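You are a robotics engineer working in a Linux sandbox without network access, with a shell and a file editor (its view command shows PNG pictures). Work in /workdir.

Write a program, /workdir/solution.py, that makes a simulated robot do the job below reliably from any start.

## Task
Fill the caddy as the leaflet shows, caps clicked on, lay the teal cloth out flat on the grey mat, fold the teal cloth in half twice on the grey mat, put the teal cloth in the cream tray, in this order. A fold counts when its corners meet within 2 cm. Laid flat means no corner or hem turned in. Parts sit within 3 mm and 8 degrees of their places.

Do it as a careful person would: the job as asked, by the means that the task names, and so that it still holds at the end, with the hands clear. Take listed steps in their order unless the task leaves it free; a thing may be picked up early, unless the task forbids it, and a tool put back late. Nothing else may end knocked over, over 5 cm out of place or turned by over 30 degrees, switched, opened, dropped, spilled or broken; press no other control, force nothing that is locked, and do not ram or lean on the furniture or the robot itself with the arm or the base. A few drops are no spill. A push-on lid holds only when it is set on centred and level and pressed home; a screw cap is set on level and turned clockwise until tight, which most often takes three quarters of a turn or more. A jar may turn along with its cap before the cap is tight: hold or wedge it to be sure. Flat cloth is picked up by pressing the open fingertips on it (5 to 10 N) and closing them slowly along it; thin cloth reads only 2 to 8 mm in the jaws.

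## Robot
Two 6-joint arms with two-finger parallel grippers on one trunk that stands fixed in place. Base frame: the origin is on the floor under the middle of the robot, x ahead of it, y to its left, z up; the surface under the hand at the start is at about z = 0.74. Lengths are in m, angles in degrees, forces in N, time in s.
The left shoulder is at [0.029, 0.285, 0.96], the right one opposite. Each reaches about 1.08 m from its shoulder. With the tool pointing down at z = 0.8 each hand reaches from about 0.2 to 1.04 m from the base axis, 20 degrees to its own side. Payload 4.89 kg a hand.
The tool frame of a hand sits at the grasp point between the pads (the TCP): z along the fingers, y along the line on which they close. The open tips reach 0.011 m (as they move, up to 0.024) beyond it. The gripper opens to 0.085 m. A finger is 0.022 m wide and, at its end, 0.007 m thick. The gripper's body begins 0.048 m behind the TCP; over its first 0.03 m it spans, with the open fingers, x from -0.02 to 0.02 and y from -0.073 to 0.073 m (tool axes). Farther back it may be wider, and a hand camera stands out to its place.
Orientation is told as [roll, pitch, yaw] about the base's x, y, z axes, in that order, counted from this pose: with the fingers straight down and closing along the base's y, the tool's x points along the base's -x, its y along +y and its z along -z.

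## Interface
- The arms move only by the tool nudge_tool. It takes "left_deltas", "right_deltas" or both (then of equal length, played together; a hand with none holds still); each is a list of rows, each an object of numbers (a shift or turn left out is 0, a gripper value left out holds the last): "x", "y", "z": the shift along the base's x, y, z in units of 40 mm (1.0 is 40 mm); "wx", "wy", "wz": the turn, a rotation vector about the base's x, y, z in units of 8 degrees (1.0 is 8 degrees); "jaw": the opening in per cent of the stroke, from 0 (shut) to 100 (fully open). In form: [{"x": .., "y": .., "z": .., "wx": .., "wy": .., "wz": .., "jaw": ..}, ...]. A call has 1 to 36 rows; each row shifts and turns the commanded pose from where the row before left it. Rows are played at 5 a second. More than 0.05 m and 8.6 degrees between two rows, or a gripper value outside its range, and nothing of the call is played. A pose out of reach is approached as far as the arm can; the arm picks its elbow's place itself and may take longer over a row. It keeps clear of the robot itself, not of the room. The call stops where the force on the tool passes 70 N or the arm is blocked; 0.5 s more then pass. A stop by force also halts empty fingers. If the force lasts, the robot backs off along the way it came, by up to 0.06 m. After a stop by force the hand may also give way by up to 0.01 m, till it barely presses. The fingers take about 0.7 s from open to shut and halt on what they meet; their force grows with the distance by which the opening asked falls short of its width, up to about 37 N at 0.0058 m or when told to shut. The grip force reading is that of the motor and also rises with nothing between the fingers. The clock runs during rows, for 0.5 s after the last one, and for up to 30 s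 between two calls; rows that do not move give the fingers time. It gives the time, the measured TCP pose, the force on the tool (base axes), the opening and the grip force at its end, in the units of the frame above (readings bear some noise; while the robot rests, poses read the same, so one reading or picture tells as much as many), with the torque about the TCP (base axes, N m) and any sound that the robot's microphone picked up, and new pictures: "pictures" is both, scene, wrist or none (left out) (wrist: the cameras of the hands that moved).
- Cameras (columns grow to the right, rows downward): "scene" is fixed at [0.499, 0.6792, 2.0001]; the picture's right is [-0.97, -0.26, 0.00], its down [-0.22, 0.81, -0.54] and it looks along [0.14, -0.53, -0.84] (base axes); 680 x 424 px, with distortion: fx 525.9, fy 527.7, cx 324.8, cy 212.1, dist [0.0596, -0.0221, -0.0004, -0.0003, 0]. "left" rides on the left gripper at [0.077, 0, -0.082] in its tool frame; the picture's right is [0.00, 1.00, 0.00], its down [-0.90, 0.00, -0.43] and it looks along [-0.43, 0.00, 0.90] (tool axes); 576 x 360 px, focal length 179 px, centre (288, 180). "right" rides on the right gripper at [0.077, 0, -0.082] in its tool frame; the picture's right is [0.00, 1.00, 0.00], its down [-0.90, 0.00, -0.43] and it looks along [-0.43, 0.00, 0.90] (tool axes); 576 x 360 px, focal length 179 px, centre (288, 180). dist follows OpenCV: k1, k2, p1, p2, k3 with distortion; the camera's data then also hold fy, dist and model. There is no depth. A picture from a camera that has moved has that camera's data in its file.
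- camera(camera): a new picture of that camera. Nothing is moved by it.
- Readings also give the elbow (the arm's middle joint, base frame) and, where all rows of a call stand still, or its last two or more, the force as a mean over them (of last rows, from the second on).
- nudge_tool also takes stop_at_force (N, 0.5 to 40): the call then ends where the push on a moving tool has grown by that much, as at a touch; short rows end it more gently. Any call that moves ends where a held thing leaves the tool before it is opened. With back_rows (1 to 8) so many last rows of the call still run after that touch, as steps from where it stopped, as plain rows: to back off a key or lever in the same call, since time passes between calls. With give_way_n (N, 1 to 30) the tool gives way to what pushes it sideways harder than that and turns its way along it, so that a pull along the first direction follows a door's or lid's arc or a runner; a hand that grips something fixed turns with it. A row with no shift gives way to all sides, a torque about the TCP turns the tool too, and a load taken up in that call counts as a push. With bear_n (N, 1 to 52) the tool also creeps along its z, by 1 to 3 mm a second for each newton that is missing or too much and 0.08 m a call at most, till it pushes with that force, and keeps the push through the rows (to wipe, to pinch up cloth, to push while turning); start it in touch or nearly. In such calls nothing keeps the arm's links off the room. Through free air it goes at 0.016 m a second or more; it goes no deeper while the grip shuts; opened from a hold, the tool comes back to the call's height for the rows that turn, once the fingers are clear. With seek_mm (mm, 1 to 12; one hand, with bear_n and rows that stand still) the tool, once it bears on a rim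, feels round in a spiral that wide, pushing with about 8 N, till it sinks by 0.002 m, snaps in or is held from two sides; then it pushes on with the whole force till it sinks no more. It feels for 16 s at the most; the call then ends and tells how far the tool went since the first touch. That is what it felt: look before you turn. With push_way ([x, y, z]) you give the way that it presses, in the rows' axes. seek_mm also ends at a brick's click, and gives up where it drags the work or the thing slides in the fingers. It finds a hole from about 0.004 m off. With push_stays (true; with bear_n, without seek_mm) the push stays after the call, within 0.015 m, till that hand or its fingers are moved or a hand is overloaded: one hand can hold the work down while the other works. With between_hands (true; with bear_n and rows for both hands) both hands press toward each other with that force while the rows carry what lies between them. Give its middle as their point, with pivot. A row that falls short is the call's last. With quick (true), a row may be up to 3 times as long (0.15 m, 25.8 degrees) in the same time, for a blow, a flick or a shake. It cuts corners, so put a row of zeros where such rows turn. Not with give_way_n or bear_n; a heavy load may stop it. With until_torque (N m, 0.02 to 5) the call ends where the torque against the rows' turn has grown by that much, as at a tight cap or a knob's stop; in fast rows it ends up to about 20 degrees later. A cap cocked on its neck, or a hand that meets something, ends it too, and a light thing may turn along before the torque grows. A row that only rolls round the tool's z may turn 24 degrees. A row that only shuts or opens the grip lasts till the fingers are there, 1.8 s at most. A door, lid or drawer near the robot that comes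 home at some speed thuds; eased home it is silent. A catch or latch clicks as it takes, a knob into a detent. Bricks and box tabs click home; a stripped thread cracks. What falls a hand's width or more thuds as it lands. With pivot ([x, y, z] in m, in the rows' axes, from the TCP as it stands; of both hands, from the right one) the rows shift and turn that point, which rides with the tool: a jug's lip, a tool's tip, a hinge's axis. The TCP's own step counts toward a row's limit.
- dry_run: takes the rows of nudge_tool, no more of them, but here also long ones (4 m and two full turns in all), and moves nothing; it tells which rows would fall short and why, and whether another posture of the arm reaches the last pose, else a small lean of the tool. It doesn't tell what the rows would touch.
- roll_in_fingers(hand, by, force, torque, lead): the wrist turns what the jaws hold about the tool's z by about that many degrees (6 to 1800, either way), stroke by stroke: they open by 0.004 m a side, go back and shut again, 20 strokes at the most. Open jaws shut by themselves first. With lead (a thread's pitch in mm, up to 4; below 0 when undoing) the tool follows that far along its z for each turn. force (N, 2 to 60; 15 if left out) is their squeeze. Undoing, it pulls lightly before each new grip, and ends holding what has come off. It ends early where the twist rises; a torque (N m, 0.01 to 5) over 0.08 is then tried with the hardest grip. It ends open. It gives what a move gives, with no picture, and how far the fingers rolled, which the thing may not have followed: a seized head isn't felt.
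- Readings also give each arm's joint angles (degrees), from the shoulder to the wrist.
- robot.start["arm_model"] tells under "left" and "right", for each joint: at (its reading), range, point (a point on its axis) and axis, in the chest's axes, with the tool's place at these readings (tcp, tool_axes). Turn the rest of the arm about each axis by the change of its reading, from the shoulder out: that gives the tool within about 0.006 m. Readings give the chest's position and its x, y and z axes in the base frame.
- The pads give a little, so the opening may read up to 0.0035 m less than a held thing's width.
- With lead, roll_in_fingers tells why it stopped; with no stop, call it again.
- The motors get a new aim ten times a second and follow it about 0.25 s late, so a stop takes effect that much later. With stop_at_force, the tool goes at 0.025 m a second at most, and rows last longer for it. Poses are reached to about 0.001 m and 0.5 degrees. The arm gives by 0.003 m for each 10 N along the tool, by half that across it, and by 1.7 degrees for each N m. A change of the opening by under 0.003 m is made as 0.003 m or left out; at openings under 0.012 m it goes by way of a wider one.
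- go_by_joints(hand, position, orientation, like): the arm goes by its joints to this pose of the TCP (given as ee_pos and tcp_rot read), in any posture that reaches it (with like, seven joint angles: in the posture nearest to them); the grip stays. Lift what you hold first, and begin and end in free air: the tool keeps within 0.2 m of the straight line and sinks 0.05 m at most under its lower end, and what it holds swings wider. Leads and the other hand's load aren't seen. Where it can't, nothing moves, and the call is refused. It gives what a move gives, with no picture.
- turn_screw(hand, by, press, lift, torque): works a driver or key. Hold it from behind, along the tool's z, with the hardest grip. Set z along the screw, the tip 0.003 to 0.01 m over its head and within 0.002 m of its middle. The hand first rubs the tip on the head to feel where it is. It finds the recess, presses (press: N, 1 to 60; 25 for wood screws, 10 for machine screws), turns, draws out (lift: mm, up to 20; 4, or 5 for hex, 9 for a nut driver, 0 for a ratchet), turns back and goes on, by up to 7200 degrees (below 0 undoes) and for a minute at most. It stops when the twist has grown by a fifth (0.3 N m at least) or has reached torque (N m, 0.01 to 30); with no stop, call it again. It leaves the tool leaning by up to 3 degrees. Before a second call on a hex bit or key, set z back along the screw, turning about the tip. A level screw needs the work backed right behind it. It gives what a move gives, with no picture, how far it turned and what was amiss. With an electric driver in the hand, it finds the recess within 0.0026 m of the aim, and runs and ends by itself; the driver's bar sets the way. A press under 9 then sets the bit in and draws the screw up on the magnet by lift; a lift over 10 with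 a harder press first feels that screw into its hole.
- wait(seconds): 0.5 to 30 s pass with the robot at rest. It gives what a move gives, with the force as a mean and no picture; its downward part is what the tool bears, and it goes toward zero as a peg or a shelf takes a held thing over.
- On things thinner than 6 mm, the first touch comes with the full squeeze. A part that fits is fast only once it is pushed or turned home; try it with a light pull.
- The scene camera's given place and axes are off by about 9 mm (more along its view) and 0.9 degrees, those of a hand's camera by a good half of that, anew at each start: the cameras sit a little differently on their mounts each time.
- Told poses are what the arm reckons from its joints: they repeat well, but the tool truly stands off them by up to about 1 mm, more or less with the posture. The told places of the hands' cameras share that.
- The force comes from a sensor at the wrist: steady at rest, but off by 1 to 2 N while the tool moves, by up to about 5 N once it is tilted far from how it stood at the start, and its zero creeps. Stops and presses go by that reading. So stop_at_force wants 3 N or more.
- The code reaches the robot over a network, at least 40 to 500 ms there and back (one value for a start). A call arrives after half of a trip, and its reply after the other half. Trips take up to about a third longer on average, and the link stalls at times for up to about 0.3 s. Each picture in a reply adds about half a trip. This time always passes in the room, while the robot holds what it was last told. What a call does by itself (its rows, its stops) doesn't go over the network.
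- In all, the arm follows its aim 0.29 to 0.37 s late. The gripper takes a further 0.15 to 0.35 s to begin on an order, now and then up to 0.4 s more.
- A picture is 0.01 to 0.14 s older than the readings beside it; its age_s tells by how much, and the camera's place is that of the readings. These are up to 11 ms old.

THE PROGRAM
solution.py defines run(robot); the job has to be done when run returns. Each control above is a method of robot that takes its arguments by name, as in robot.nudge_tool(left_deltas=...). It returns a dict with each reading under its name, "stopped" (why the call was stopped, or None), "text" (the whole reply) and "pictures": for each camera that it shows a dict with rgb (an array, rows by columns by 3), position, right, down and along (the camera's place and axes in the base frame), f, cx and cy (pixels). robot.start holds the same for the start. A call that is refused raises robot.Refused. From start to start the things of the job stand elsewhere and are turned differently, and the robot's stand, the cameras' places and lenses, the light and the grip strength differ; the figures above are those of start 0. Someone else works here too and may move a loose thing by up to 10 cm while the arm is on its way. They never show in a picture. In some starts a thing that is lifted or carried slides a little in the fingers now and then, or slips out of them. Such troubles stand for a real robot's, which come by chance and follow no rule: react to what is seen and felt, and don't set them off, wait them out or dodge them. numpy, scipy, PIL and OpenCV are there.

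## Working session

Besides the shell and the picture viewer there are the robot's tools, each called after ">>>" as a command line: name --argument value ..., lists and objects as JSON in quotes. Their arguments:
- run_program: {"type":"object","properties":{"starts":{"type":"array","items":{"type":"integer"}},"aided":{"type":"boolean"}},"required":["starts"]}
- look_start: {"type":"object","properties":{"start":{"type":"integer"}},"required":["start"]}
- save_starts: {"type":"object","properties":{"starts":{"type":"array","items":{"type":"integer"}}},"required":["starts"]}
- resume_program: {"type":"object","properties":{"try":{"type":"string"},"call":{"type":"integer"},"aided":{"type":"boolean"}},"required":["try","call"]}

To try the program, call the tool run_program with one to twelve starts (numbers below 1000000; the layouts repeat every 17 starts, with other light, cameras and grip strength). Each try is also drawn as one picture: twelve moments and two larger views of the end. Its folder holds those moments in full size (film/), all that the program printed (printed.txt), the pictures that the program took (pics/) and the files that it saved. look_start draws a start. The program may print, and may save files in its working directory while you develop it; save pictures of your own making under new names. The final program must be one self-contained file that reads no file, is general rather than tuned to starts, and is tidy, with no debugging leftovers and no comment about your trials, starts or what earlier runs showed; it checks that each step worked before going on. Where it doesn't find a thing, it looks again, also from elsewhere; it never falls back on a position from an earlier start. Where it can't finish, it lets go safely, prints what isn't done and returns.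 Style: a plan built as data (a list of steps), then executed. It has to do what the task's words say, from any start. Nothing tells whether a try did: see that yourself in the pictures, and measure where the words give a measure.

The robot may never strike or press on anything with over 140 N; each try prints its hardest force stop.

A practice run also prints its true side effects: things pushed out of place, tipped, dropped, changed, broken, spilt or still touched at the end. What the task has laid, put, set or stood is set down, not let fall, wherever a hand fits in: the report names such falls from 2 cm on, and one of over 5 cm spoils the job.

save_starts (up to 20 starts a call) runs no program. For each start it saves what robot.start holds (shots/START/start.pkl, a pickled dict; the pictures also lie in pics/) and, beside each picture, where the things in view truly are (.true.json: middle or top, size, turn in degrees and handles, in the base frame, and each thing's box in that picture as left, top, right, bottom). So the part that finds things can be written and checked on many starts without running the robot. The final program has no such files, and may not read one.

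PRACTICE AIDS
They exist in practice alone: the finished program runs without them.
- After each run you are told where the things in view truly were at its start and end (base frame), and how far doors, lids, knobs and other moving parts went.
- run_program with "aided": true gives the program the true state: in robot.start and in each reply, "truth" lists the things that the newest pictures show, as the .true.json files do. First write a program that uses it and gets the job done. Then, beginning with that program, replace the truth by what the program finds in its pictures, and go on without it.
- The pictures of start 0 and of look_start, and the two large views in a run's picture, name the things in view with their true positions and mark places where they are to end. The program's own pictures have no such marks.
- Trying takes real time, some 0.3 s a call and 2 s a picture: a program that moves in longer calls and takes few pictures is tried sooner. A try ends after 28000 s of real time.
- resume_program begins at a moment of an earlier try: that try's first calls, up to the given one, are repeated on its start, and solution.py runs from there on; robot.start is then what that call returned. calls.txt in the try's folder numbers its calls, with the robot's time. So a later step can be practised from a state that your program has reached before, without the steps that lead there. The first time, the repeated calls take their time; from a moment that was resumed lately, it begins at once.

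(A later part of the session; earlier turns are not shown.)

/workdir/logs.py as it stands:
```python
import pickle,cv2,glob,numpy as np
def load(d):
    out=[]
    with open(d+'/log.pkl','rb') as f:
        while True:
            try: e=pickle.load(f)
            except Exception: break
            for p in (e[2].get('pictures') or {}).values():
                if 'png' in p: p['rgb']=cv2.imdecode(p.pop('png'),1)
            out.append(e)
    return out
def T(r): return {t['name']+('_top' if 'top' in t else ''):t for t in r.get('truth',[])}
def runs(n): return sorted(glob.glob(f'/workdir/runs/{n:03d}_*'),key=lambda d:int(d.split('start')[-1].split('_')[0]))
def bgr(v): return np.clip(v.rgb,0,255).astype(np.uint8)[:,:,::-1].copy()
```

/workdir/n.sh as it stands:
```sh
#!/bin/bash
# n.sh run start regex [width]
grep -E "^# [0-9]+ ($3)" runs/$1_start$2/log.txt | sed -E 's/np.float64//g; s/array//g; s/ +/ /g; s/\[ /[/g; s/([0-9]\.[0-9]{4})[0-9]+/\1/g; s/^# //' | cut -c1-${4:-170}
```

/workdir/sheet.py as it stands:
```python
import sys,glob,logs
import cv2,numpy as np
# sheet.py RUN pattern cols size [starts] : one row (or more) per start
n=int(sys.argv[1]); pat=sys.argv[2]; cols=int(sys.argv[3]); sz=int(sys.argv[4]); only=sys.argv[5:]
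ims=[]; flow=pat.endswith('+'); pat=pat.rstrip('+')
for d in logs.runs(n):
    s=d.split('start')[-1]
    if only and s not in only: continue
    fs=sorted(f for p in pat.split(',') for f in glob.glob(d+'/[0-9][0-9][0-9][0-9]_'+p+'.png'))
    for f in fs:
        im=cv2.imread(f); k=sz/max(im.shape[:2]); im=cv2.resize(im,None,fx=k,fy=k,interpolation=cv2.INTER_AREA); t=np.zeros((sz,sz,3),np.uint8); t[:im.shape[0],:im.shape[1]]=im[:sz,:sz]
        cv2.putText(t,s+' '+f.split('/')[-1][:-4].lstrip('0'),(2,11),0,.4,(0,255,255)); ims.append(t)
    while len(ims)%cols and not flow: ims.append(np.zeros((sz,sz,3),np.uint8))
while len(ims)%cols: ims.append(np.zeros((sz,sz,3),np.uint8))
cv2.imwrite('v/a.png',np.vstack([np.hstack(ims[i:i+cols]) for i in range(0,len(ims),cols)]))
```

View /workdir/v/a.png

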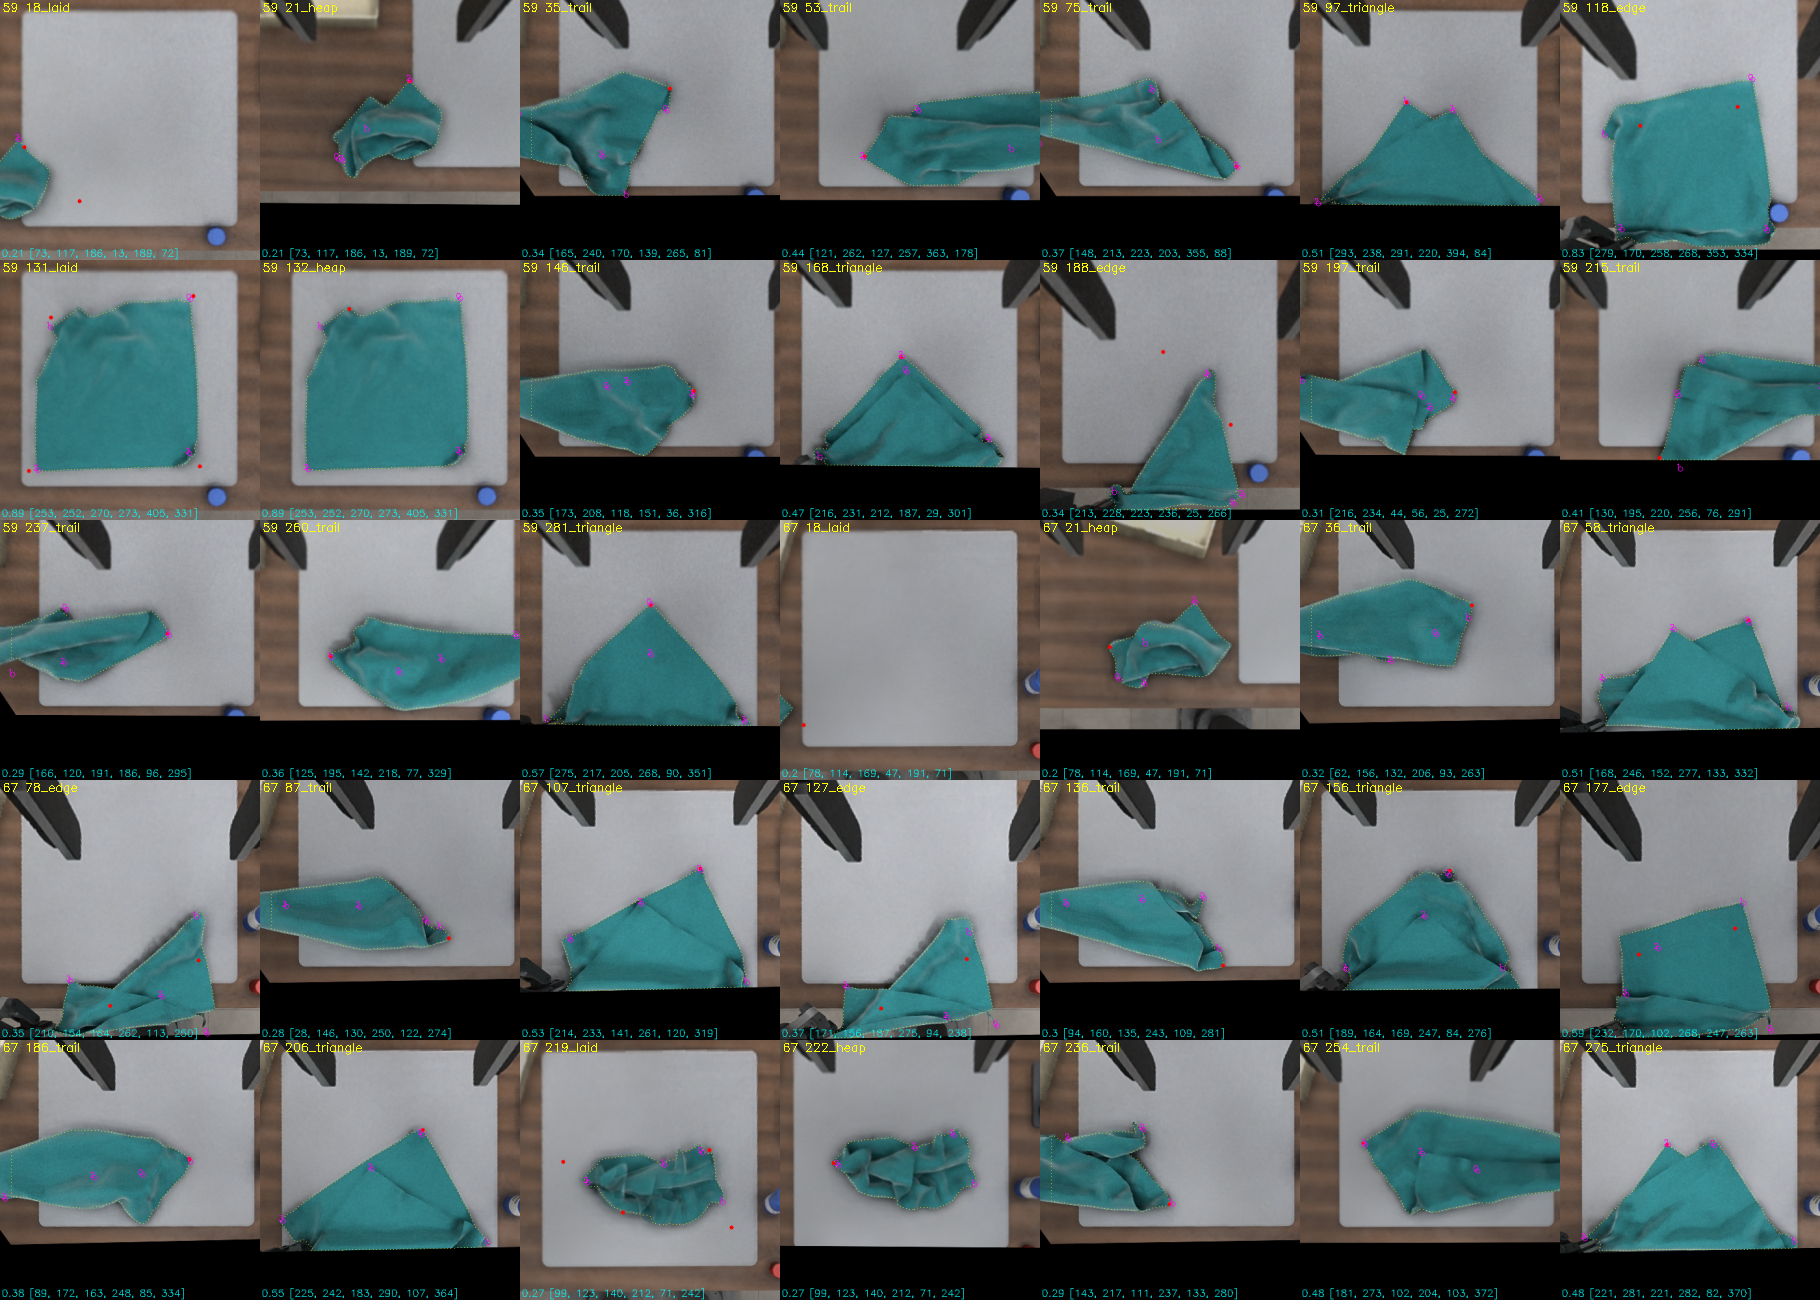

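```bash
cd /workdir && for s in 65 68; do echo "== $s"; ./n.sh 048 $s 'ERR|TOW|press|gaps|DONE|strip|HANG|intray|quad' 170 | awk '/DONE lay_flat/{f=1} f'; done
```

```text
== 65
199 DONE lay_flat 442.9
209 gaps {'left': (0.0024, 28.1), 'right': (0.0024, 27.6)}
216 DONE fold_once 487.8
219 strip [0.1512 0.2963 0.1555 0.2923] -59.6 bared [0. 0. 0.6538] ends [3.5 0.25]
219 ERR [(0, -146, (12.0)), (-1, -145, (4.0)), (1, 148, (3.0)), (0, 143, (4.0))]
227 strip [0.1507 0.2952 0.1486 0.293 ] -60.1 bared [8.6481 7.25 7.9808] ends [2.25 2.1875]
227 ERR [(-4, -145, (10.0)), (6, -147, (5.0)), (4, 147, (6.0)), (-6, 146, (5.0))]
234 gaps {'left': (0.0031, 2.7), 'right': (0.0041, 4.0)}
241 ERR [(-13, 1, (32.0)), (-13, -1, (27.0)), (14, -3, (26.0)), (11, 3, (31.0))]
241 HANG [[-10, -4], [-10, -6], [17, -8], [14, -2]]
248 quad [0.1549 0.1468 0.1555 0.1482] 0.0024 [0.0027 0.0031 0.0049 0.0074] 1.3 -1 [-0.0196 -0.0006]
248 ERR [(-1, 3, (15.0)), (-4, -1, (10.0)), (-1, -2, (2.0)), (5, 1, (1.0))]
248 DONE fold_again 555.6
258 DONE packet_closeups 579.3
265 quad [0.1549 0.1468 0.1544 0.148 ] 0.0029 [0.0026 0.003 0.0043 0.0071] 1.3 -1 [-0.0196 -0.0011]
265 ERR [(-1, 3, (15.0)), (-4, -1, (10.0)), (-1, -2, (2.0)), (5, 1, (1.0))]
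269 press {'left': (0.0011)}
272 gaps {'left': (0.0043, 27.7)}
274 ERR [(17, -8, (11.0)), (-9, 3, (16.0)), (-7, 2, (2.0)), (-1, 4, (1.0))]
276 ERR [(14, -19, (8.0)), (-6, 7, (16.0)), (-7, 6, (2.0)), (-1, 5, (1.0))]
276 TOW
278 ERR [(14, -19, (8.0)), (-6, 7, (16.0)), (-7, 6, (2.0)), (-1, 6, (1.0))]
278 TOW
280 ERR [(15, -20, (7.0)), (-6, 8, (14.0)), (-7, 7, (2.0)), (-1, 6, (1.0))]
280 TOW
282 ERR [(14, -21, (12.0)), (-5, 7, (19.0)), (-7, 7, (4.0)), (-2, 7, (3.0))]
282 TOW
286 intray [0.1412 0.1477 0.1677 0.1574] 0.0032 [0.082 0.0798]
286 ERR [(20, -11, (13.0)), (-8, 4, (18.0)), (-9, 3, (4.0)), (-4, 5, (3.0))]
287 DONE put_in_tray 633.5
296 ERR [(12, -9, (16.0)), (-5, 5, (20.0)), (-5, 2, (4.0)), (-2, 4, (3.0))]
296 DONE stroke_top 652.8
== 68
153 DONE lay_flat 278.6
163 gaps {'left': (0.0029, 5.2), 'right': (0.0029, 7.8)}
170 DONE fold_once 315.2
173 strip [0.1469 0.2938 0.1535 0.2976] 60.4 bared [1.9815 0. 0.8654] ends [1.9375 4.5 ]
173 ERR [(-1, -143, (12.0)), (-2, -148, (3.0)), (2, 147, (4.0)), (1, 143, (5.0))]
181 strip [0.1497 0.2934 0.1511 0.2955] 59.7 bared [11.1852 9. 10.4615] ends [3.5 1.5]
181 ERR [(-4, -144, (11.0)), (5, -146, (4.0)), (4, 149, (6.0)), (-4, 142, (5.0))]
189 strip [0.1496 0.2941 0.1498 0.2957] 60.2 bared [6.537 3.5 7.9038] ends [1.5625 2.5 ]
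189 ERR [(-5, -143, (11.0)), (2, -148, (4.0)), (4, 147, (5.0)), (-1, 145, (7.0))]
197 strip [0.1511 0.2943 0.1499 0.2946] 60.0 bared [11. 10. 12.1154] ends [3.5 1.5]
197 ERR [(-5, -145, (11.0)), (4, -147, (5.0)), (5, 148, (7.0)), (-4, 144, (7.0))]
205 strip [0.15 0.2947 0.1495 0.2979] 60.5 bared [6.9259 7.5 8.0769] ends [0.6875 4.8125]
205 ERR [(-4, -143, (11.0)), (2, -149, (4.0)), (5, 146, (4.0)), (-2, 146, (9.0))]
213 gaps {'left': (0.005, 6.3), 'right': (0.0, 0.1)}
219 gaps {'right': (0.0032, 7.2)}
226 ERR [(20, -5, (33.0)), (8, 2, (26.0)), (-15, 2, (26.0)), (-14, 1, (36.0))]
226 HANG [[24, -3], [12, 4], [-11, 4], [-10, 3]]
233 quad [0.1561 0.1475 0.1561 0.1479] 0.0018 [0.0055 0.0034 0.0042 0.0026] 1.5 2 [-0.0185 -0.0001]
233 ERR [(4, -3, (1.0)), (0, 1, (6.0)), (-4, 3, (8.0)), (0, -1, (11.0))]
233 DONE fold_again 416.6
243 DONE packet_closeups 433.4
250 quad [0.1575 0.1471 0.1556 0.1482] 0.002 [0.0057 0.0039 0.0035 0.0027] 1.5 2 [-0.0184 -0.0002]
250 ERR [(4, -3, (1.0)), (0, 1, (6.0)), (-4, 3, (8.0)), (0, -1, (11.0))]
254 press {'left': (0.0014)}
257 gaps {'left': (0.004, 23.8)}
259 ERR [(5, -3, (1.0)), (-2, 1, (6.0)), (-4, 3, (8.0)), (1, -1, (10.0))]
261 ERR [(5, 0, (1.0)), (-2, -1, (6.0)), (-5, 1, (8.0)), (2, 0, (10.0))]
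261 TOW
263 ERR [(5, 0, (1.0)), (-3, 0, (6.0)), (-5, 1, (8.0)), (2, 0, (10.0))]
263 TOW
265 ERR [(5, 0, (1.0)), (-3, 0, (6.0)), (-5, 0, (8.0)), (2, 0, (10.0))]
265 TOW
267 ERR [(4, 1, (3.0)), (-4, -1, (7.0)), (-4, 1, (10.0)), (4, 0, (10.0))]
267 TOW
271 intray [0.1488 0.1506 0.1472 0.1529] 0.0016 [0.0807 0.082 ]
271 ERR [(3, -1, (3.0)), (-4, 1, (7.0)), (-3, 3, (10.0)), (4, -2, (10.0))]
272 DONE put_in_tray 473.8
281 ERR [(1, -1, (3.0)), (-3, 0, (6.0)), (-2, 2, (10.0)), (4, -1, (11.0))]
281 DONE stroke_top 488.1
```

```bash
cd /workdir && cat dev/b_view.py dev/devlog.py; nproc; cat t_sum.py
```

```text
# ---------------------------------------------------------------- pictures

MAT_GREY = np.array([160.0, 162.0, 166.0])
# Hue, half its range, and the saturation from which it counts.
HUES = {"red": (0, 12, 0.5), "orange": (24, 12, 0.58), "yellow": (50, 15, 0.48), "green": (128, 32, 0.3),
        "teal": (183, 13, 0.26), "blue": (222, 20, 0.36), "purple": (278, 32, 0.3)}


def ramp(value, zero, one):
    return np.clip((value - zero) / (one - zero), 0, 1)


def disc(radius):
    y, x = np.mgrid[-int(radius):int(radius) + 1, -int(radius):int(radius) + 1]
    return (np.hypot(x, y) <= radius).astype(np.uint8)


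class Camera:
    """What has been learnt of a camera: how it really sits on its mount, and its colour cast."""

    def __init__(self):
        self.mount = np.zeros(6)
        self.gain = np.ones(3)


class View:
    """One picture, with the means to go between its pixels and the base frame."""

    def __init__(self, picture, camera, gap=None):
        self.raw = np.asarray(picture["rgb"], np.float32)
        self.camera = camera
        self.told_axes = Rotation.from_matrix(
            np.column_stack([picture["right"], picture["down"], picture["along"]])).as_matrix()
        self.told_origin = np.array(picture["position"], float)
        self.focal = np.array([picture["f"], picture.get("fy", picture["f"])])
        self.centre = np.array([picture["cx"], picture["cy"]]) - 0.5
        self.radial = np.asarray(picture.get("dist", np.zeros(5)))[:2]
        self.gap = gap
        self.clear = np.ones(self.raw.shape[:2], np.float32)
        self.refresh()

    def refresh(self):
        self.axes, self.origin = self.pose(self.camera.mount)
        self.rgb = self.raw * self.camera.gain.astype(np.float32)
        self.colours = {}
        if self.gap is not None:
            self.hide_gripper(self.gap)

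    def pose(self, mount):
        return self.told_axes @ turn(mount[3:]), self.told_origin + self.told_axes @ mount[:3]

    def hide_gripper(self, gap):
        """Marks the pixels that a hand's own gripper may cover."""
        to_camera = np.array([[0.0, 1.0, 0.0], [-0.903, 0.0, -0.43], [-0.43, 0.0, 0.903]])
        half, tip, mount = gap / 2, tip_reach(gap), self.camera.mount
        boxes = [((-0.022, 0.022), (-0.04, 0.04), (-0.075, -0.046))]
        for s in (-1, 1):
            boxes.append(((-0.011, 0.011), (s * half, s * (half + 0.007)), (tip - 0.04, tip - 0.003)))
            boxes.append(((-0.008, 0.008), (s * half, s * (half + 0.014)), (tip - 0.04, tip - 0.012)))
            boxes.append(((-0.014, 0.014), (s * 0.7 * half, s * (half + 0.028)), (-0.06, tip - 0.041)))
        covered = np.zeros(self.raw.shape[:2], np.uint8)
        for box in boxes:
            corners = np.array(np.meshgrid(*box)).reshape(3, -1).T
            q = ((corners - [0.077, 0.0, -0.082]) @ to_camera.T - mount[:3]) @ turn(mount[3:])
            pixels = q[:, :2] / q[:, 2:] * self.focal + self.centre
            cv2.fillConvexPoly(covered, cv2.convexHull(np.round(pixels).astype(np.int32)), 1)
        self.clear = 1 - cv2.dilate(covered, disc(3 if mount.any() else 18)).astype(np.float32)

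    def colour(self, name):
        """How surely each pixel has this colour, from 0 to 1."""
        if name not in self.colours:
            hue, saturation, value = cv2.split(cv2.cvtColor(cv2.GaussianBlur(self.rgb, (0, 0), 0.5), cv2.COLOR_RGB2HSV))
            if name == "pale":
                likeness = ramp(saturation, 0.26, 0.14) * ramp(value, 70, 100)
            elif name == "wood":
                likeness = ramp(np.abs(wrap(hue - 18)), 25, 15) * ramp(saturation, 0.18, 0.26) * ramp(value, 35, 55)
            elif name == "cream":
                likeness = ramp(np.abs(wrap(hue - 46)), 22, 14) * ramp(saturation, 0.04, 0.09) * ramp(value, 55, 85)
            elif name == "edge":
                likeness = ramp(cv2.morphologyEx(np.log(value * (1 - saturation) + 10), cv2.MORPH_GRADIENT, disc(1)), 0.04, 0.2)
            else:
                middle, width, least = HUES[name]
                likeness = (ramp(np.abs(wrap(hue - middle)), 1.3 * width, 0.7 * width)
                            * ramp(saturation, least - 0.09, least + 0.09) * ramp(saturation * value, 8, 20))
            self.colours[name] = likeness.astype(np.float32)
        return self.colours[name]

    def project(self, points, mount=None):
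        axes, origin = (self.axes, self.origin) if mount is None else self.pose(mount)
        q = (np.asarray(points) - origin) @ axes
        flat = q[..., :2] / np.maximum(q[..., 2:], 1e-4)
        r2 = np.minimum((flat ** 2).sum(-1, keepdims=True), 1.5)
        return flat * (1 + self.radial[0] * r2 + self.radial[1] * r2 ** 2) * self.focal + self.centre

    def rays(self, pixels, mount=None):
        axes = self.axes if mount is None else self.pose(mount)[0]
        flat = (np.asarray(pixels, float) - self.centre) / self.focal
        r2 = (flat ** 2).sum(-1, keepdims=True)
        flat = flat / (1 + self.radial[0] * r2 + self.radial[1] * r2 ** 2)
        return np.concatenate([flat, np.ones_like(r2)], -1) @ axes.T

    def on_plane(self, pixels, z, mount=None):
        origin = self.origin if mount is None else self.pose(mount)[1]
        rays = self.rays(pixels, mount)
        return (origin + rays * (z - origin[2]) / np.minimum(rays[..., 2:], -1e-6))[..., :2]

    def sample(self, pixels, image=None):
        """The image (the colours, if none is given) at these pixels; zero outside the picture."""
        image = self.rgb if image is None else image
        flat = np.clip(pixels, -9, 9999).reshape(-1, 2).astype(np.float32)
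        padded = np.pad(flat, ((0, -len(flat) % 1024), (0, 0))).reshape(-1, 1024, 2)
        values = cv2.remap(image, padded, None, cv2.INTER_LINEAR)
        return values.reshape(-1, *image.shape[2:])[:len(flat)].reshape(pixels.shape[:-1] + image.shape[2:])

    def sees(self, pixels):
        return self.sample(pixels, self.clear) > 0.99


class Grid:
    """A rectangle of the table as a raster: rows run along x, columns along y."""

    def __init__(self, low, high, cell):
        self.low, self.cell = np.array(low, float), cell
        self.xy = np.stack(np.meshgrid(np.arange(low[0], high[0], cell), np.arange(low[1], high[1], cell),
                                       indexing="ij"), -1)

    def pixels(self, view, z):
        return view.project(lifted(self.xy, z))

    def best(self, score):
        return self.xy[np.unravel_index(np.argmax(score), score.shape)].copy()

    def index(self, xy):
        return (np.asarray(xy) - self.low) / self.cell

    def read(self, image, xy):
        return ndimage.map_coordinates(np.asarray(image, np.float32), np.moveaxis(self.index(xy), -1, 0), order=1)


def lifted(xy, z):
    return np.concatenate([xy, np.broadcast_to(z, xy.shape[:-1])[..., None]], -1)


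def square_outline(centre, yaw, side, count, margin):
    """Points along the four sides of a square, and the outward direction at each."""
    normals = np.repeat([heading(yaw + 90 * k) for k in range(4)], count, 0)
    along = np.tile(np.linspace(-1, 1, count) * (side / 2 - margin), 4)[:, None]
    return centre + normals * side / 2 + along * normals[:, ::-1] * [-1, 1], normals


def square_search(grid, image, side, band):
    """Centre, yaw and contrast of the square that is highest in the image just inside its edge, against outside."""
    reach = int(0.75 * side / grid.cell) + int(band / grid.cell) + 1
    offsets = np.stack(np.mgrid[-reach:reach + 1, -reach:reach + 1], -1) * grid.cell
    found = []
    for yaw in np.arange(-45, 45, 3.0):
        edge = np.maximum(np.abs(offsets @ heading(yaw)), np.abs(offsets @ heading(yaw + 90))) - side / 2
        inside, outside = (edge < 0) & (edge > -band), (edge > 0) & (edge < band)
        kernel = (inside / inside.sum() - outside / outside.sum()).astype(np.float32)
        score = cv2.filter2D(image.astype(np.float32), -1, kernel, borderType=cv2.BORDER_CONSTANT)
        found.append((score.max(), yaw, grid.best(score)))
    contrast, yaw, centre = max(found, key=lambda f: f[0])
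    return centre, yaw, contrast


def edge_pixels(view, image, points, normals, reach):
    """Where the image falls most steeply on the way outward through each point: pixels, and by how much it falls."""
    start = view.project(points)
    way = view.project(points + normals * 1e-3) - start
    span = np.clip(np.linalg.norm(way, axis=-1, keepdims=True) * reach / 1e-3, 2.0, 25.0)
    way = way / np.maximum(np.linalg.norm(way, axis=-1, keepdims=True), 1e-9)
    pixels = start[:, None] + (np.linspace(-1, 1, 41) * span)[..., None] * way[:, None]
    fall = view.sample(pixels - 0.8 * way[:, None], image) - view.sample(pixels + 0.8 * way[:, None], image)
    top = fall.max(1, keepdims=True)
    peak = np.argmax(fall, 1)
    close = np.abs(np.arange(41) - peak[:, None]) * span / 20 < 1.8
    weight = np.clip(fall - 0.6 * top, 0, None) * close + 1e-9
    found = (pixels * weight[..., None]).sum(1) / weight.sum(1, keepdims=True)
    seen = view.sees(found - 3 * way) & view.sees(found + 3 * way) & (peak > 0) & (peak < 40)
    return found, np.where(seen, top[:, 0], 0.0), way


def warmth(rgb):
    return (rgb[..., 0] - rgb[..., 2]) / (rgb[..., 0] + rgb[..., 2] + 10)


Square = namedtuple("Square", "centre yaw")


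def find_mat(views):
    """The grey mat, roughly: a square of its size that is paler and cooler than the wood around it."""
    grid = Grid((0.1, -0.9), (1.4, 0.9), 0.005)
    total, count = 0.0, 0.0
    for view in views:
        pixels = grid.pixels(view, MAT_Z)
        rgb, seen = view.sample(pixels), view.sees(pixels)
        wood = np.clip((warmth(rgb) - 0.08) / 0.08, 0, 1)
        pale = np.clip((rgb.min(-1) - 90) / 30, 0, 1) * (1 - wood)
        total, count = total + (pale - wood) * seen, count + seen
    centre, yaw, contrast = square_search(grid, total / np.maximum(count, 1), MAT_SIDE, 0.025)
    return Square(centre, yaw) if contrast > 0.7 else None


def calibrate(camera, views, mat):
    """Fits the camera's mount and the mat's place to the mat's edges in several views; None if they don't agree."""
    values = np.r_[camera.mount, mat.centre, mat.yaw, MAT_SIDE]
    spread = np.r_[[0.006] * 3, [0.8] * 3]
    for reach, tolerance in ((0.03, 3.0), (0.012, 0.7), (0.004, 0.3), (0.003, 0.2)):
        points, normals = square_outline(values[6:8], values[8], values[9], 60, 0.025)
        sides, edges = np.repeat(np.arange(4), 60), []
        for view in views:
            found, fall, way = edge_pixels(view, view.rgb[..., 2].copy(), lifted(points, MAT_Z), lifted(normals, 0), reach)
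            inner, outer = view.sample(found - 3 * way), view.sample(found + 3 * way)
            good = (fall > 20) & (warmth(outer) - warmth(inner) > 0.1) & (inner.min(1) > 90)
            size = np.linalg.norm(view.on_plane(found + way, MAT_Z) - view.on_plane(found, MAT_Z), axis=1)
            edges.append((view, found[good], sides[good], size[good]))

        def misfit(v):
            outward = np.array([heading(v[8] + 90 * k) for k in range(4)])
            off = [(((view.on_plane(found, MAT_Z, v[:6]) - v[6:8]) * outward[side]).sum(1) - v[9] / 2) / size
                   for view, found, side, size in edges]
            return np.concatenate(off + [0.2 * v[:6] / spread, 0.2 * (v[6:8] - mat.centre) / 0.03,
                                         [0.2 * (v[9] - MAT_SIDE) / 0.001]])

        fit = least_squares(misfit, values, loss="cauchy", f_scale=tolerance, x_scale=np.r_[spread, 0.01, 0.01, 1, 0.01])
        values = fit.x
        camera.mount = values[:6]
        for view in views:
            view.refresh()
    seen = np.bincount(np.concatenate([side for _, _, side, _ in edges]), minlength=4)
    if np.sum(np.abs(fit.fun) < 0.4) < 80 * len(views) or seen.min() < 20:
        camera.mount = np.zeros(6)
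        return None
    inside = lifted(square_outline(values[6:8], values[8], 0.6 * MAT_SIDE, 30, 0)[0], MAT_Z)
    greys = np.vstack([v.sample(v.project(inside), v.raw)[v.sees(v.project(inside))] for v in views])
    camera.gain = MAT_GREY / np.median(greys, 0)
    for view in views:
        view.refresh()
    calibrate.fit = fit  #DEV
    return Square(values[6:8], values[8])



import pickle as _pickle, time as _time, traceback as _tb, builtins as _bi, sys as _sys
class _Spy:
    def __init__(s, robot):
        s._r=robot; s.start=robot.start; s.Refused=robot.Refused; s.n=0; s.f=open('log.pkl','wb'); s.t=open('log.txt','w'); s.truth={}
        s._put(('start',{},robot.start))
    def _put(s,e):
        name,k,r=e; r=dict(r)
        for t in r.get('truth',[]): s.truth[t['name']+('_top' if 'top' in t else '')]=t
        if r.get('pictures'):
            r['pictures']={c:{**{a:b for a,b in p.items() if a!='rgb'},'png':cv2.imencode('.png',np.asarray(p['rgb']))[1]} for c,p in r['pictures'].items()}
        _pickle.dump((name,k,r),s.f); s.f.flush()
    def note(s,*a):
        with np.printoptions(precision=4,suppress=True): _bi.print('#',s.n,*a,file=s.t,flush=True)
    def __getattr__(s,name):
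        fn=getattr(s._r,name)
        def call(**k):
            r=fn(**k); s.n+=1; s._put((name,k,r))
            who=_sys._getframe(1); names=[]
            while who and len(names)<7: names.append(who.f_code.co_name); who=who.f_back
            names=[n for n in names if n not in('play','move','go','look','run','_run','<module>','<listcomp>','<genexpr>')][:2]
            line=f"{s.n} {r.get('time','')} {name[:5]} {'<'.join(names)} {k.get('camera','')}"
            for h in('left','right'):
                if h+'_deltas' in k or (name=='wait'): line+=f" {h[0].upper()} {r[h+'_ee_pos']} {r[h+'_tcp_rot']} F{r.get(h+'_mean force',r[h+'_contact_force'])} g{r[h+'_finger_gap']} {r[h+'_grasp_force']}"
            known=('time','left_','right_','chest','left joints','right joints','taken')
            line+=' '+' | '.join(l.replace('the force on the tool changed by as much as was asked; the commanded pose now lies on the row','TOUCH@').split('@')[0][:150] for l in r['text'].split('\n') if not l.startswith(known+('stops so far','hardest')))
            c=[t for t in r.get('truth',[]) if t['name']=='teal cloth']
            if c and CLOTHLOG: line+=f"\n      cloth {c[0]['own_corners']} {c[0]['lies_open']} {c[0]['top_z']}"
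            _bi.print(line,file=s.t,flush=True)
            return r
        return call
CLOTHLOG=True
SPY=None
def note(*a):
    if SPY: SPY.note(*a)
    else: _bi.print(*a)
def keep(name,img):
    if SPY: cv2.imwrite(f'{SPY.n:04d}_{name}.png',img)
_run=run
def run(robot):
    global SPY
    SPY=_Spy(robot); t=_time.time()
    try: _run(SPY)
    except Exception: note(_tb.format_exc()); _bi.print('CRASH',_tb.format_exc()[-400:])
    _bi.print('real',round(_time.time()-t))
def resume(robot, folder):
    import os
    L=[]
    with open('/workdir/runs/'+folder+'/log.pkl','rb') as f:
        while len(L)<60:
            try: e=_pickle.load(f)
            except Exception: break
            for p in (e[2].get('pictures') or {}).values():
                if 'png' in p: p['rgb']=cv2.imdecode(p.pop('png'),1)
            L.append(e)
    class Fake:
        start=L[0][2]; n=0
        def __getattr__(s,name):
            def call(**k):
                s.n+=1; return L[s.n][2]
            return call
    place=Workplace(Fake()); get_bearings(place)
    place.rig.robot=robot; place.rig.reply=robot.wait(seconds=0.5)
    return place
def cloth_truth(place,name='scene'):
    place.rig.look(name); t=SPY.truth['teal cloth']; return np.array(t['own_corners'])
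2
import re,glob,sys,numpy as np,itertools
def spread(line):
    c=np.array([[float(v) for v in m] for m in re.findall(r'\((-?\d+), (-?\d+), (?:np.float64\()?(-?[\d.]+)',line)])
    return int(max(np.linalg.norm(a-b) for a,b in itertools.combinations(c,2)))
for f in sorted(glob.glob(f'/workdir/runs/{sys.argv[1]}_*/log.txt')):
    out=[]; last=''; t0=0
    for l in open(f):
        if not l.startswith('# '): continue
        w=l.split(); k=w[2]
        if k=='DONE': out.append(f"[{w[3].replace('lay_','').replace('fold_','').replace('put_in_','')} #{w[1]} {float(w[4])-t0:.0f}s]"); t0=float(w[4])
        elif k=='TRUE':
            last=w[3]
            if last=='laid': out.append(w[5])
            if last=='heap': out.append('H')
            if last=='hem': out.append('h')
            if last=='trail': out.append('t')
            if last=='bare': out.append('b')
        elif k=='TAUTEN': out.append('T')
        elif k in('LOST','END','FAILED','SLIP'): out.append('!'+w[1]+' '+' '.join(w[3:])[:34]+'!')
        elif k=='ERR' and last in('fold2','tray'): out.append(f'{last[0]}{spread(l)}')
    print(f.split('start')[1][:-8],' '.join(out))
```

```bash
cd /workdir && cat t_abs.py; python3 - <<'E'
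import logs,pickle,numpy as np
for s,rng in ((65,(264,275)),(68,(249,260))):
    L=[]
    with open(f'runs/048_start{s}/log.pkl','rb') as f:
        while True:
            try: L.append(pickle.load(f))
            except Exception: break
    for n in range(*rng):
        name,k,r=L[n]
        t=[t for t in r.get('truth',[]) if t['name']=='teal cloth']
        print(n,name,r.get('time'),r.get('left_ee_pos'),r.get('left_finger_gap'),r.get('left_contact_force'),np.round(np.array(t[0]['own_corners'])*1000).astype(int).tolist() if t else '')
E
python3 -c "
import pickle
f=open('/workdir/runs/048_start65/log.pkl','rb'); e=pickle.load(f)
print([t for t in e[2]['truth'] if 'cloth' in t['name'] or 'tray' in t['name']])"
```

```text
import sys,pickle,numpy as np,glob
d=glob.glob(f'runs/{sys.argv[1]}_*')[0] if '_' not in sys.argv[1] else 'runs/'+sys.argv[1]; a=np.radians(float(sys.argv[2])); R=np.array([[np.cos(a),-np.sin(a)],[np.sin(a),np.cos(a)]])
n=-1; t=None; ref=None
with open(d+'/log.pkl','rb') as f:
    while True:
        try: e=pickle.load(f)
        except Exception: break
        n+=1
        for x in e[2].get('truth',[]):
            if x['name']=='teal cloth' and int(sys.argv[3])<=n<=int(sys.argv[4]):
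                t=np.array(x['own_corners']); ref=t if ref is None else ref
                print(n,np.round((t-ref)[:,:2]@R*1000).astype(int).tolist(),np.round((t[:,2]-.742)*1000))
264 camera None None None None [[641, -4, 757], [638, -8, 752], [641, -9, 744], [647, -6, 743]]
265 camera None None None None [[641, -4, 757], [638, -8, 752], [641, -9, 744], [647, -6, 743]]
266 nudge_tool 593.2 [0.6732, 0.1754, 1.0004] 0.0847 [0.6, -0.3, -0.3] [[641, -4, 757], [638, -8, 752], [641, -9, 744], [647, -6, 743]]
267 nudge_tool 597.3 [0.7771, 0.0638, 0.7997] 0.0396 [0.6, -0.8, -0.1] [[641, -4, 757], [638, -8, 752], [641, -9, 744], [647, -6, 743]]
268 nudge_tool 599.3 [0.7755, 0.0628, 0.7709] 0.0396 [0.9, -0.9, 0.4] [[641, -4, 757], [638, -8, 752], [641, -9, 744], [647, -6, 743]]
269 nudge_tool 601.5 [0.7761, 0.0633, 0.7661] 0.0403 [-0.9, -0.4, 8.7] [[641, -4, 757], [638, -8, 752], [641, -9, 744], [647, -6, 743]]
270 nudge_tool 604.4 [0.7639, 0.0641, 0.7681] 0.0113 [3.4, 0.5, 8.0] [[665, -17, 753], [640, -7, 758], [641, -8, 744], [647, -6, 743]]
271 nudge_tool 606.3 [0.7642, 0.0645, 0.7684] 0.0048 [4.3, 0.7, 9.8] [[665, -17, 753], [640, -7, 758], [641, -8, 744], [647, -6, 743]]
272 nudge_tool 608.4 [0.7618, 0.0639, 0.7799] 0.0043 [0.3, -0.5, -0.6] [[665, -18, 753], [639, -7, 758], [641, -8, 744], [647, -6, 743]]
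273 camera None None None None [[665, -18, 753], [639, -7, 758], [641, -8, 744], [647, -6, 743]]
274 camera None None None None [[665, -18, 753], [639, -7, 758], [641, -8, 744], [647, -6, 743]]
249 camera None None None None [[696, 31, 743], [691, 35, 748], [687, 37, 750], [692, 33, 753]]
250 camera None None None None [[696, 31, 743], [691, 35, 748], [687, 37, 750], [692, 33, 753]]
251 nudge_tool 443.2 [0.7227, 0.0752, 1.0005] 0.0853 [-0.5, 0.2, -0.1] [[696, 31, 743], [691, 35, 748], [687, 37, 750], [692, 33, 753]]
252 nudge_tool 446.7 [0.8287, -0.0331, 0.8] 0.0403 [-0.6, 0.4, -0.3] [[696, 31, 743], [691, 35, 748], [687, 37, 750], [692, 33, 753]]
253 nudge_tool 448.2 [0.8281, -0.0324, 0.7712] 0.0403 [-0.2, 0.5, -0.6] [[696, 31, 743], [691, 35, 748], [687, 37, 750], [692, 33, 753]]
254 nudge_tool 450.0 [0.8287, -0.0325, 0.7664] 0.041 [-0.8, 1.7, 8.1] [[696, 31, 743], [691, 35, 748], [687, 37, 750], [692, 33, 753]]
255 nudge_tool 451.5 [0.8158, -0.0335, 0.7688] 0.014 [5.3, -0.5, 6.9] [[696, 31, 743], [690, 35, 747], [689, 38, 750], [695, 33, 752]]
256 nudge_tool 453.4 [0.8157, -0.0339, 0.769] 0.0047 [4.7, -0.3, 8.0] [[696, 31, 743], [690, 35, 747], [689, 37, 749], [694, 33, 752]]
257 nudge_tool 454.9 [0.8135, -0.0333, 0.779] 0.004 [0.0, 0.4, -1.1] [[696, 31, 743], [688, 35, 748], [686, 37, 750], [692, 33, 752]]
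258 camera None None None None [[696, 31, 743], [688, 35, 748], [686, 37, 750], [692, 33, 752]]
259 camera None None None None [[696, 31, 743], [688, 35, 748], [686, 37, 750], [692, 33, 752]]
[{'name': 'teal cloth', 'centre': [0.605, 0.377, 0.768], 'corners': [[0.522, 0.433, 0.754], [0.617, 0.299, 0.766], [0.678, 0.326, 0.744], [0.566, 0.467, 0.751]], 'top_z': 0.839, 'own_corners': [[0.522, 0.433, 0.754], [0.606, 0.398, 0.741], [0.68, 0.398, 0.741], [0.551, 0.403, 0.77]], 'lies_open': 0.18}, {'name': 'cream tray', 'top': [0.879, 0.391, 0.744], 'size': [0.2, 0.2], 'yaw': -88.0}, {'name': 'cream tray', 'centre': [0.879, 0.391, 0.751], 'size': [0.21, 0.21, 0.022], 'yaw': -88.0, 'tilt': 0, 'foot_top_z': [0.74, 0.762]}]
```

```bash
cd /workdir && python3 - <<'E'
import logs,pickle,numpy as np
for s,rng in ((65,(269,272)),(68,(254,257))):
    L=[]
    with open(f'runs/048_start{s}/log.pkl','rb') as f:
        while True:
            try: L.append(pickle.load(f))
            except Exception: break
    for n in range(*rng):
        name,k,r=L[n]
        print(n,{a:([{c:round(d,3) for c,d in row.items()} for row in b] if 'deltas' in a else b) for a,b in k.items()}); print('   ',' | '.join(l for l in r['text'].split('\n') if not l.startswith(('right','chest','left_joint','left_elbow')))[:700])
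E
```

```text
269 {'left_deltas': [{}, {}, {}, {}, {}], 'bear_n': 8, 'push_way': [0, 0, -1]}
    time: 601.5 | left_ee_pos: [0.7761, 0.0633, 0.7661] | left_tcp_rot: [-2.0, -0.2, -91.0] | left_contact_force: [-0.9, -0.4, 8.7] | left_mean force: [-0.1, -0.62, 5.89] | left_moment: [0.15, 0.24, -0.02] | left_finger_gap: 0.0403 | left_grasp_force: 2.0 | left joints allow a turn about the tool's z of: [100.0, -250.0]
270 {'left_deltas': [{'x': -0.083, 'y': 0.005, 'z': 0.017, 'wx': 0.025, 'wy': -0.0, 'wz': -0.005, 'jaw': 39.118}, {'x': -0.084, 'y': 0.002, 'z': 0.012, 'wx': 0.0, 'wy': 0.0, 'wz': 0.0, 'jaw': 31.176}, {'x': -0.084, 'y': 0.002, 'z': 0.007, 'wx': 0.0, 'wy': 0.0, 'wz': 0.0, 'jaw': 23.235}, {'x': -0.084, 'y': 0.002, 'z': 0.002, 'wx': 0.0, 'wy': 0.0, 'wz': 0.0, 'jaw': 15.294}], 'bear_n': 8, 'push_way': [0, 0, -1]}
    time: 604.4 | left_ee_pos: [0.7639, 0.0641, 0.7681] | left_tcp_rot: [-1.6, -0.1, -90.9] | left_contact_force: [3.4, 0.5, 8.0] | left_moment: [0.22, 0.13, -0.03] | left_finger_gap: 0.0113 | left_grasp_force: 0.9 | left joints allow a turn about the tool's z of: [100.0, -250.0]
271 {'left_deltas': [{'jaw': 0.0}]}
    time: 606.3 | left_ee_pos: [0.7642, 0.0645, 0.7684] | left_tcp_rot: [-1.4, 0.2, -90.9] | left_contact_force: [4.3, 0.7, 9.8] | left_mean force: [3.99, 0.69, 8.17] | left_moment: [0.23, 0.12, -0.04] | left_finger_gap: 0.0048 | left_grasp_force: 28.0 | left joints allow a turn about the tool's z of: [100.0, -250.0]
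254 {'left_deltas': [{}, {}, {}, {}, {}], 'bear_n': 8, 'push_way': [0, 0, -1]}
    time: 450.0 | left_ee_pos: [0.8287, -0.0325, 0.7664] | left_tcp_rot: [-2.0, -0.3, -88.1] | left_contact_force: [-0.8, 1.7, 8.1] | left_mean force: [-0.53, 1.49, 5.07] | left_moment: [-0.1, 0.15, 0.01] | left_finger_gap: 0.041 | left_grasp_force: 1.5 | left joints allow a turn about the tool's z of: [100.0, -240.0]
255 {'left_deltas': [{'x': -0.103, 'y': -0.009, 'z': 0.017, 'wx': 0.037, 'wy': 0.001, 'wz': -0.007, 'jaw': 39.118}, {'x': -0.084, 'y': -0.003, 'z': 0.012, 'wx': 0.0, 'wy': 0.0, 'wz': 0.0, 'jaw': 31.176}, {'x': -0.084, 'y': -0.003, 'z': 0.007, 'wx': 0.0, 'wy': 0.0, 'wz': 0.0, 'jaw': 23.235}, {'x': -0.084, 'y': -0.003, 'z': 0.002, 'wx': 0.0, 'wy': 0.0, 'wz': 0.0, 'jaw': 15.294}], 'bear_n': 8, 'push_way': [0, 0, -1]}
    time: 451.5 | left_ee_pos: [0.8158, -0.0335, 0.7688] | left_tcp_rot: [-1.5, 0.2, -88.5] | left_contact_force: [5.3, -0.5, 6.9] | left_moment: [0.0, -0.06, -0.01] | left_finger_gap: 0.014 | left_grasp_force: 5.3 | left joints allow a turn about the tool's z of: [100.0, -240.0]
256 {'left_deltas': [{'jaw': 0.0}]}
    time: 453.4 | left_ee_pos: [0.8157, -0.0339, 0.769] | left_tcp_rot: [-1.5, 0.0, -88.4] | left_contact_force: [4.7, -0.3, 8.0] | left_mean force: [4.96, -0.05, 7.48] | left_moment: [-0.08, 0.0, 0.02] | left_finger_gap: 0.0047 | left_grasp_force: 23.7 | left joints allow a turn about the tool's z of: [100.0, -240.0]
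```

```bash
cd /workdir && python3 sheet.py 48 'fold2,cu,pin,tray,end+' 5 380 65 68
```

```text
(no output)
```

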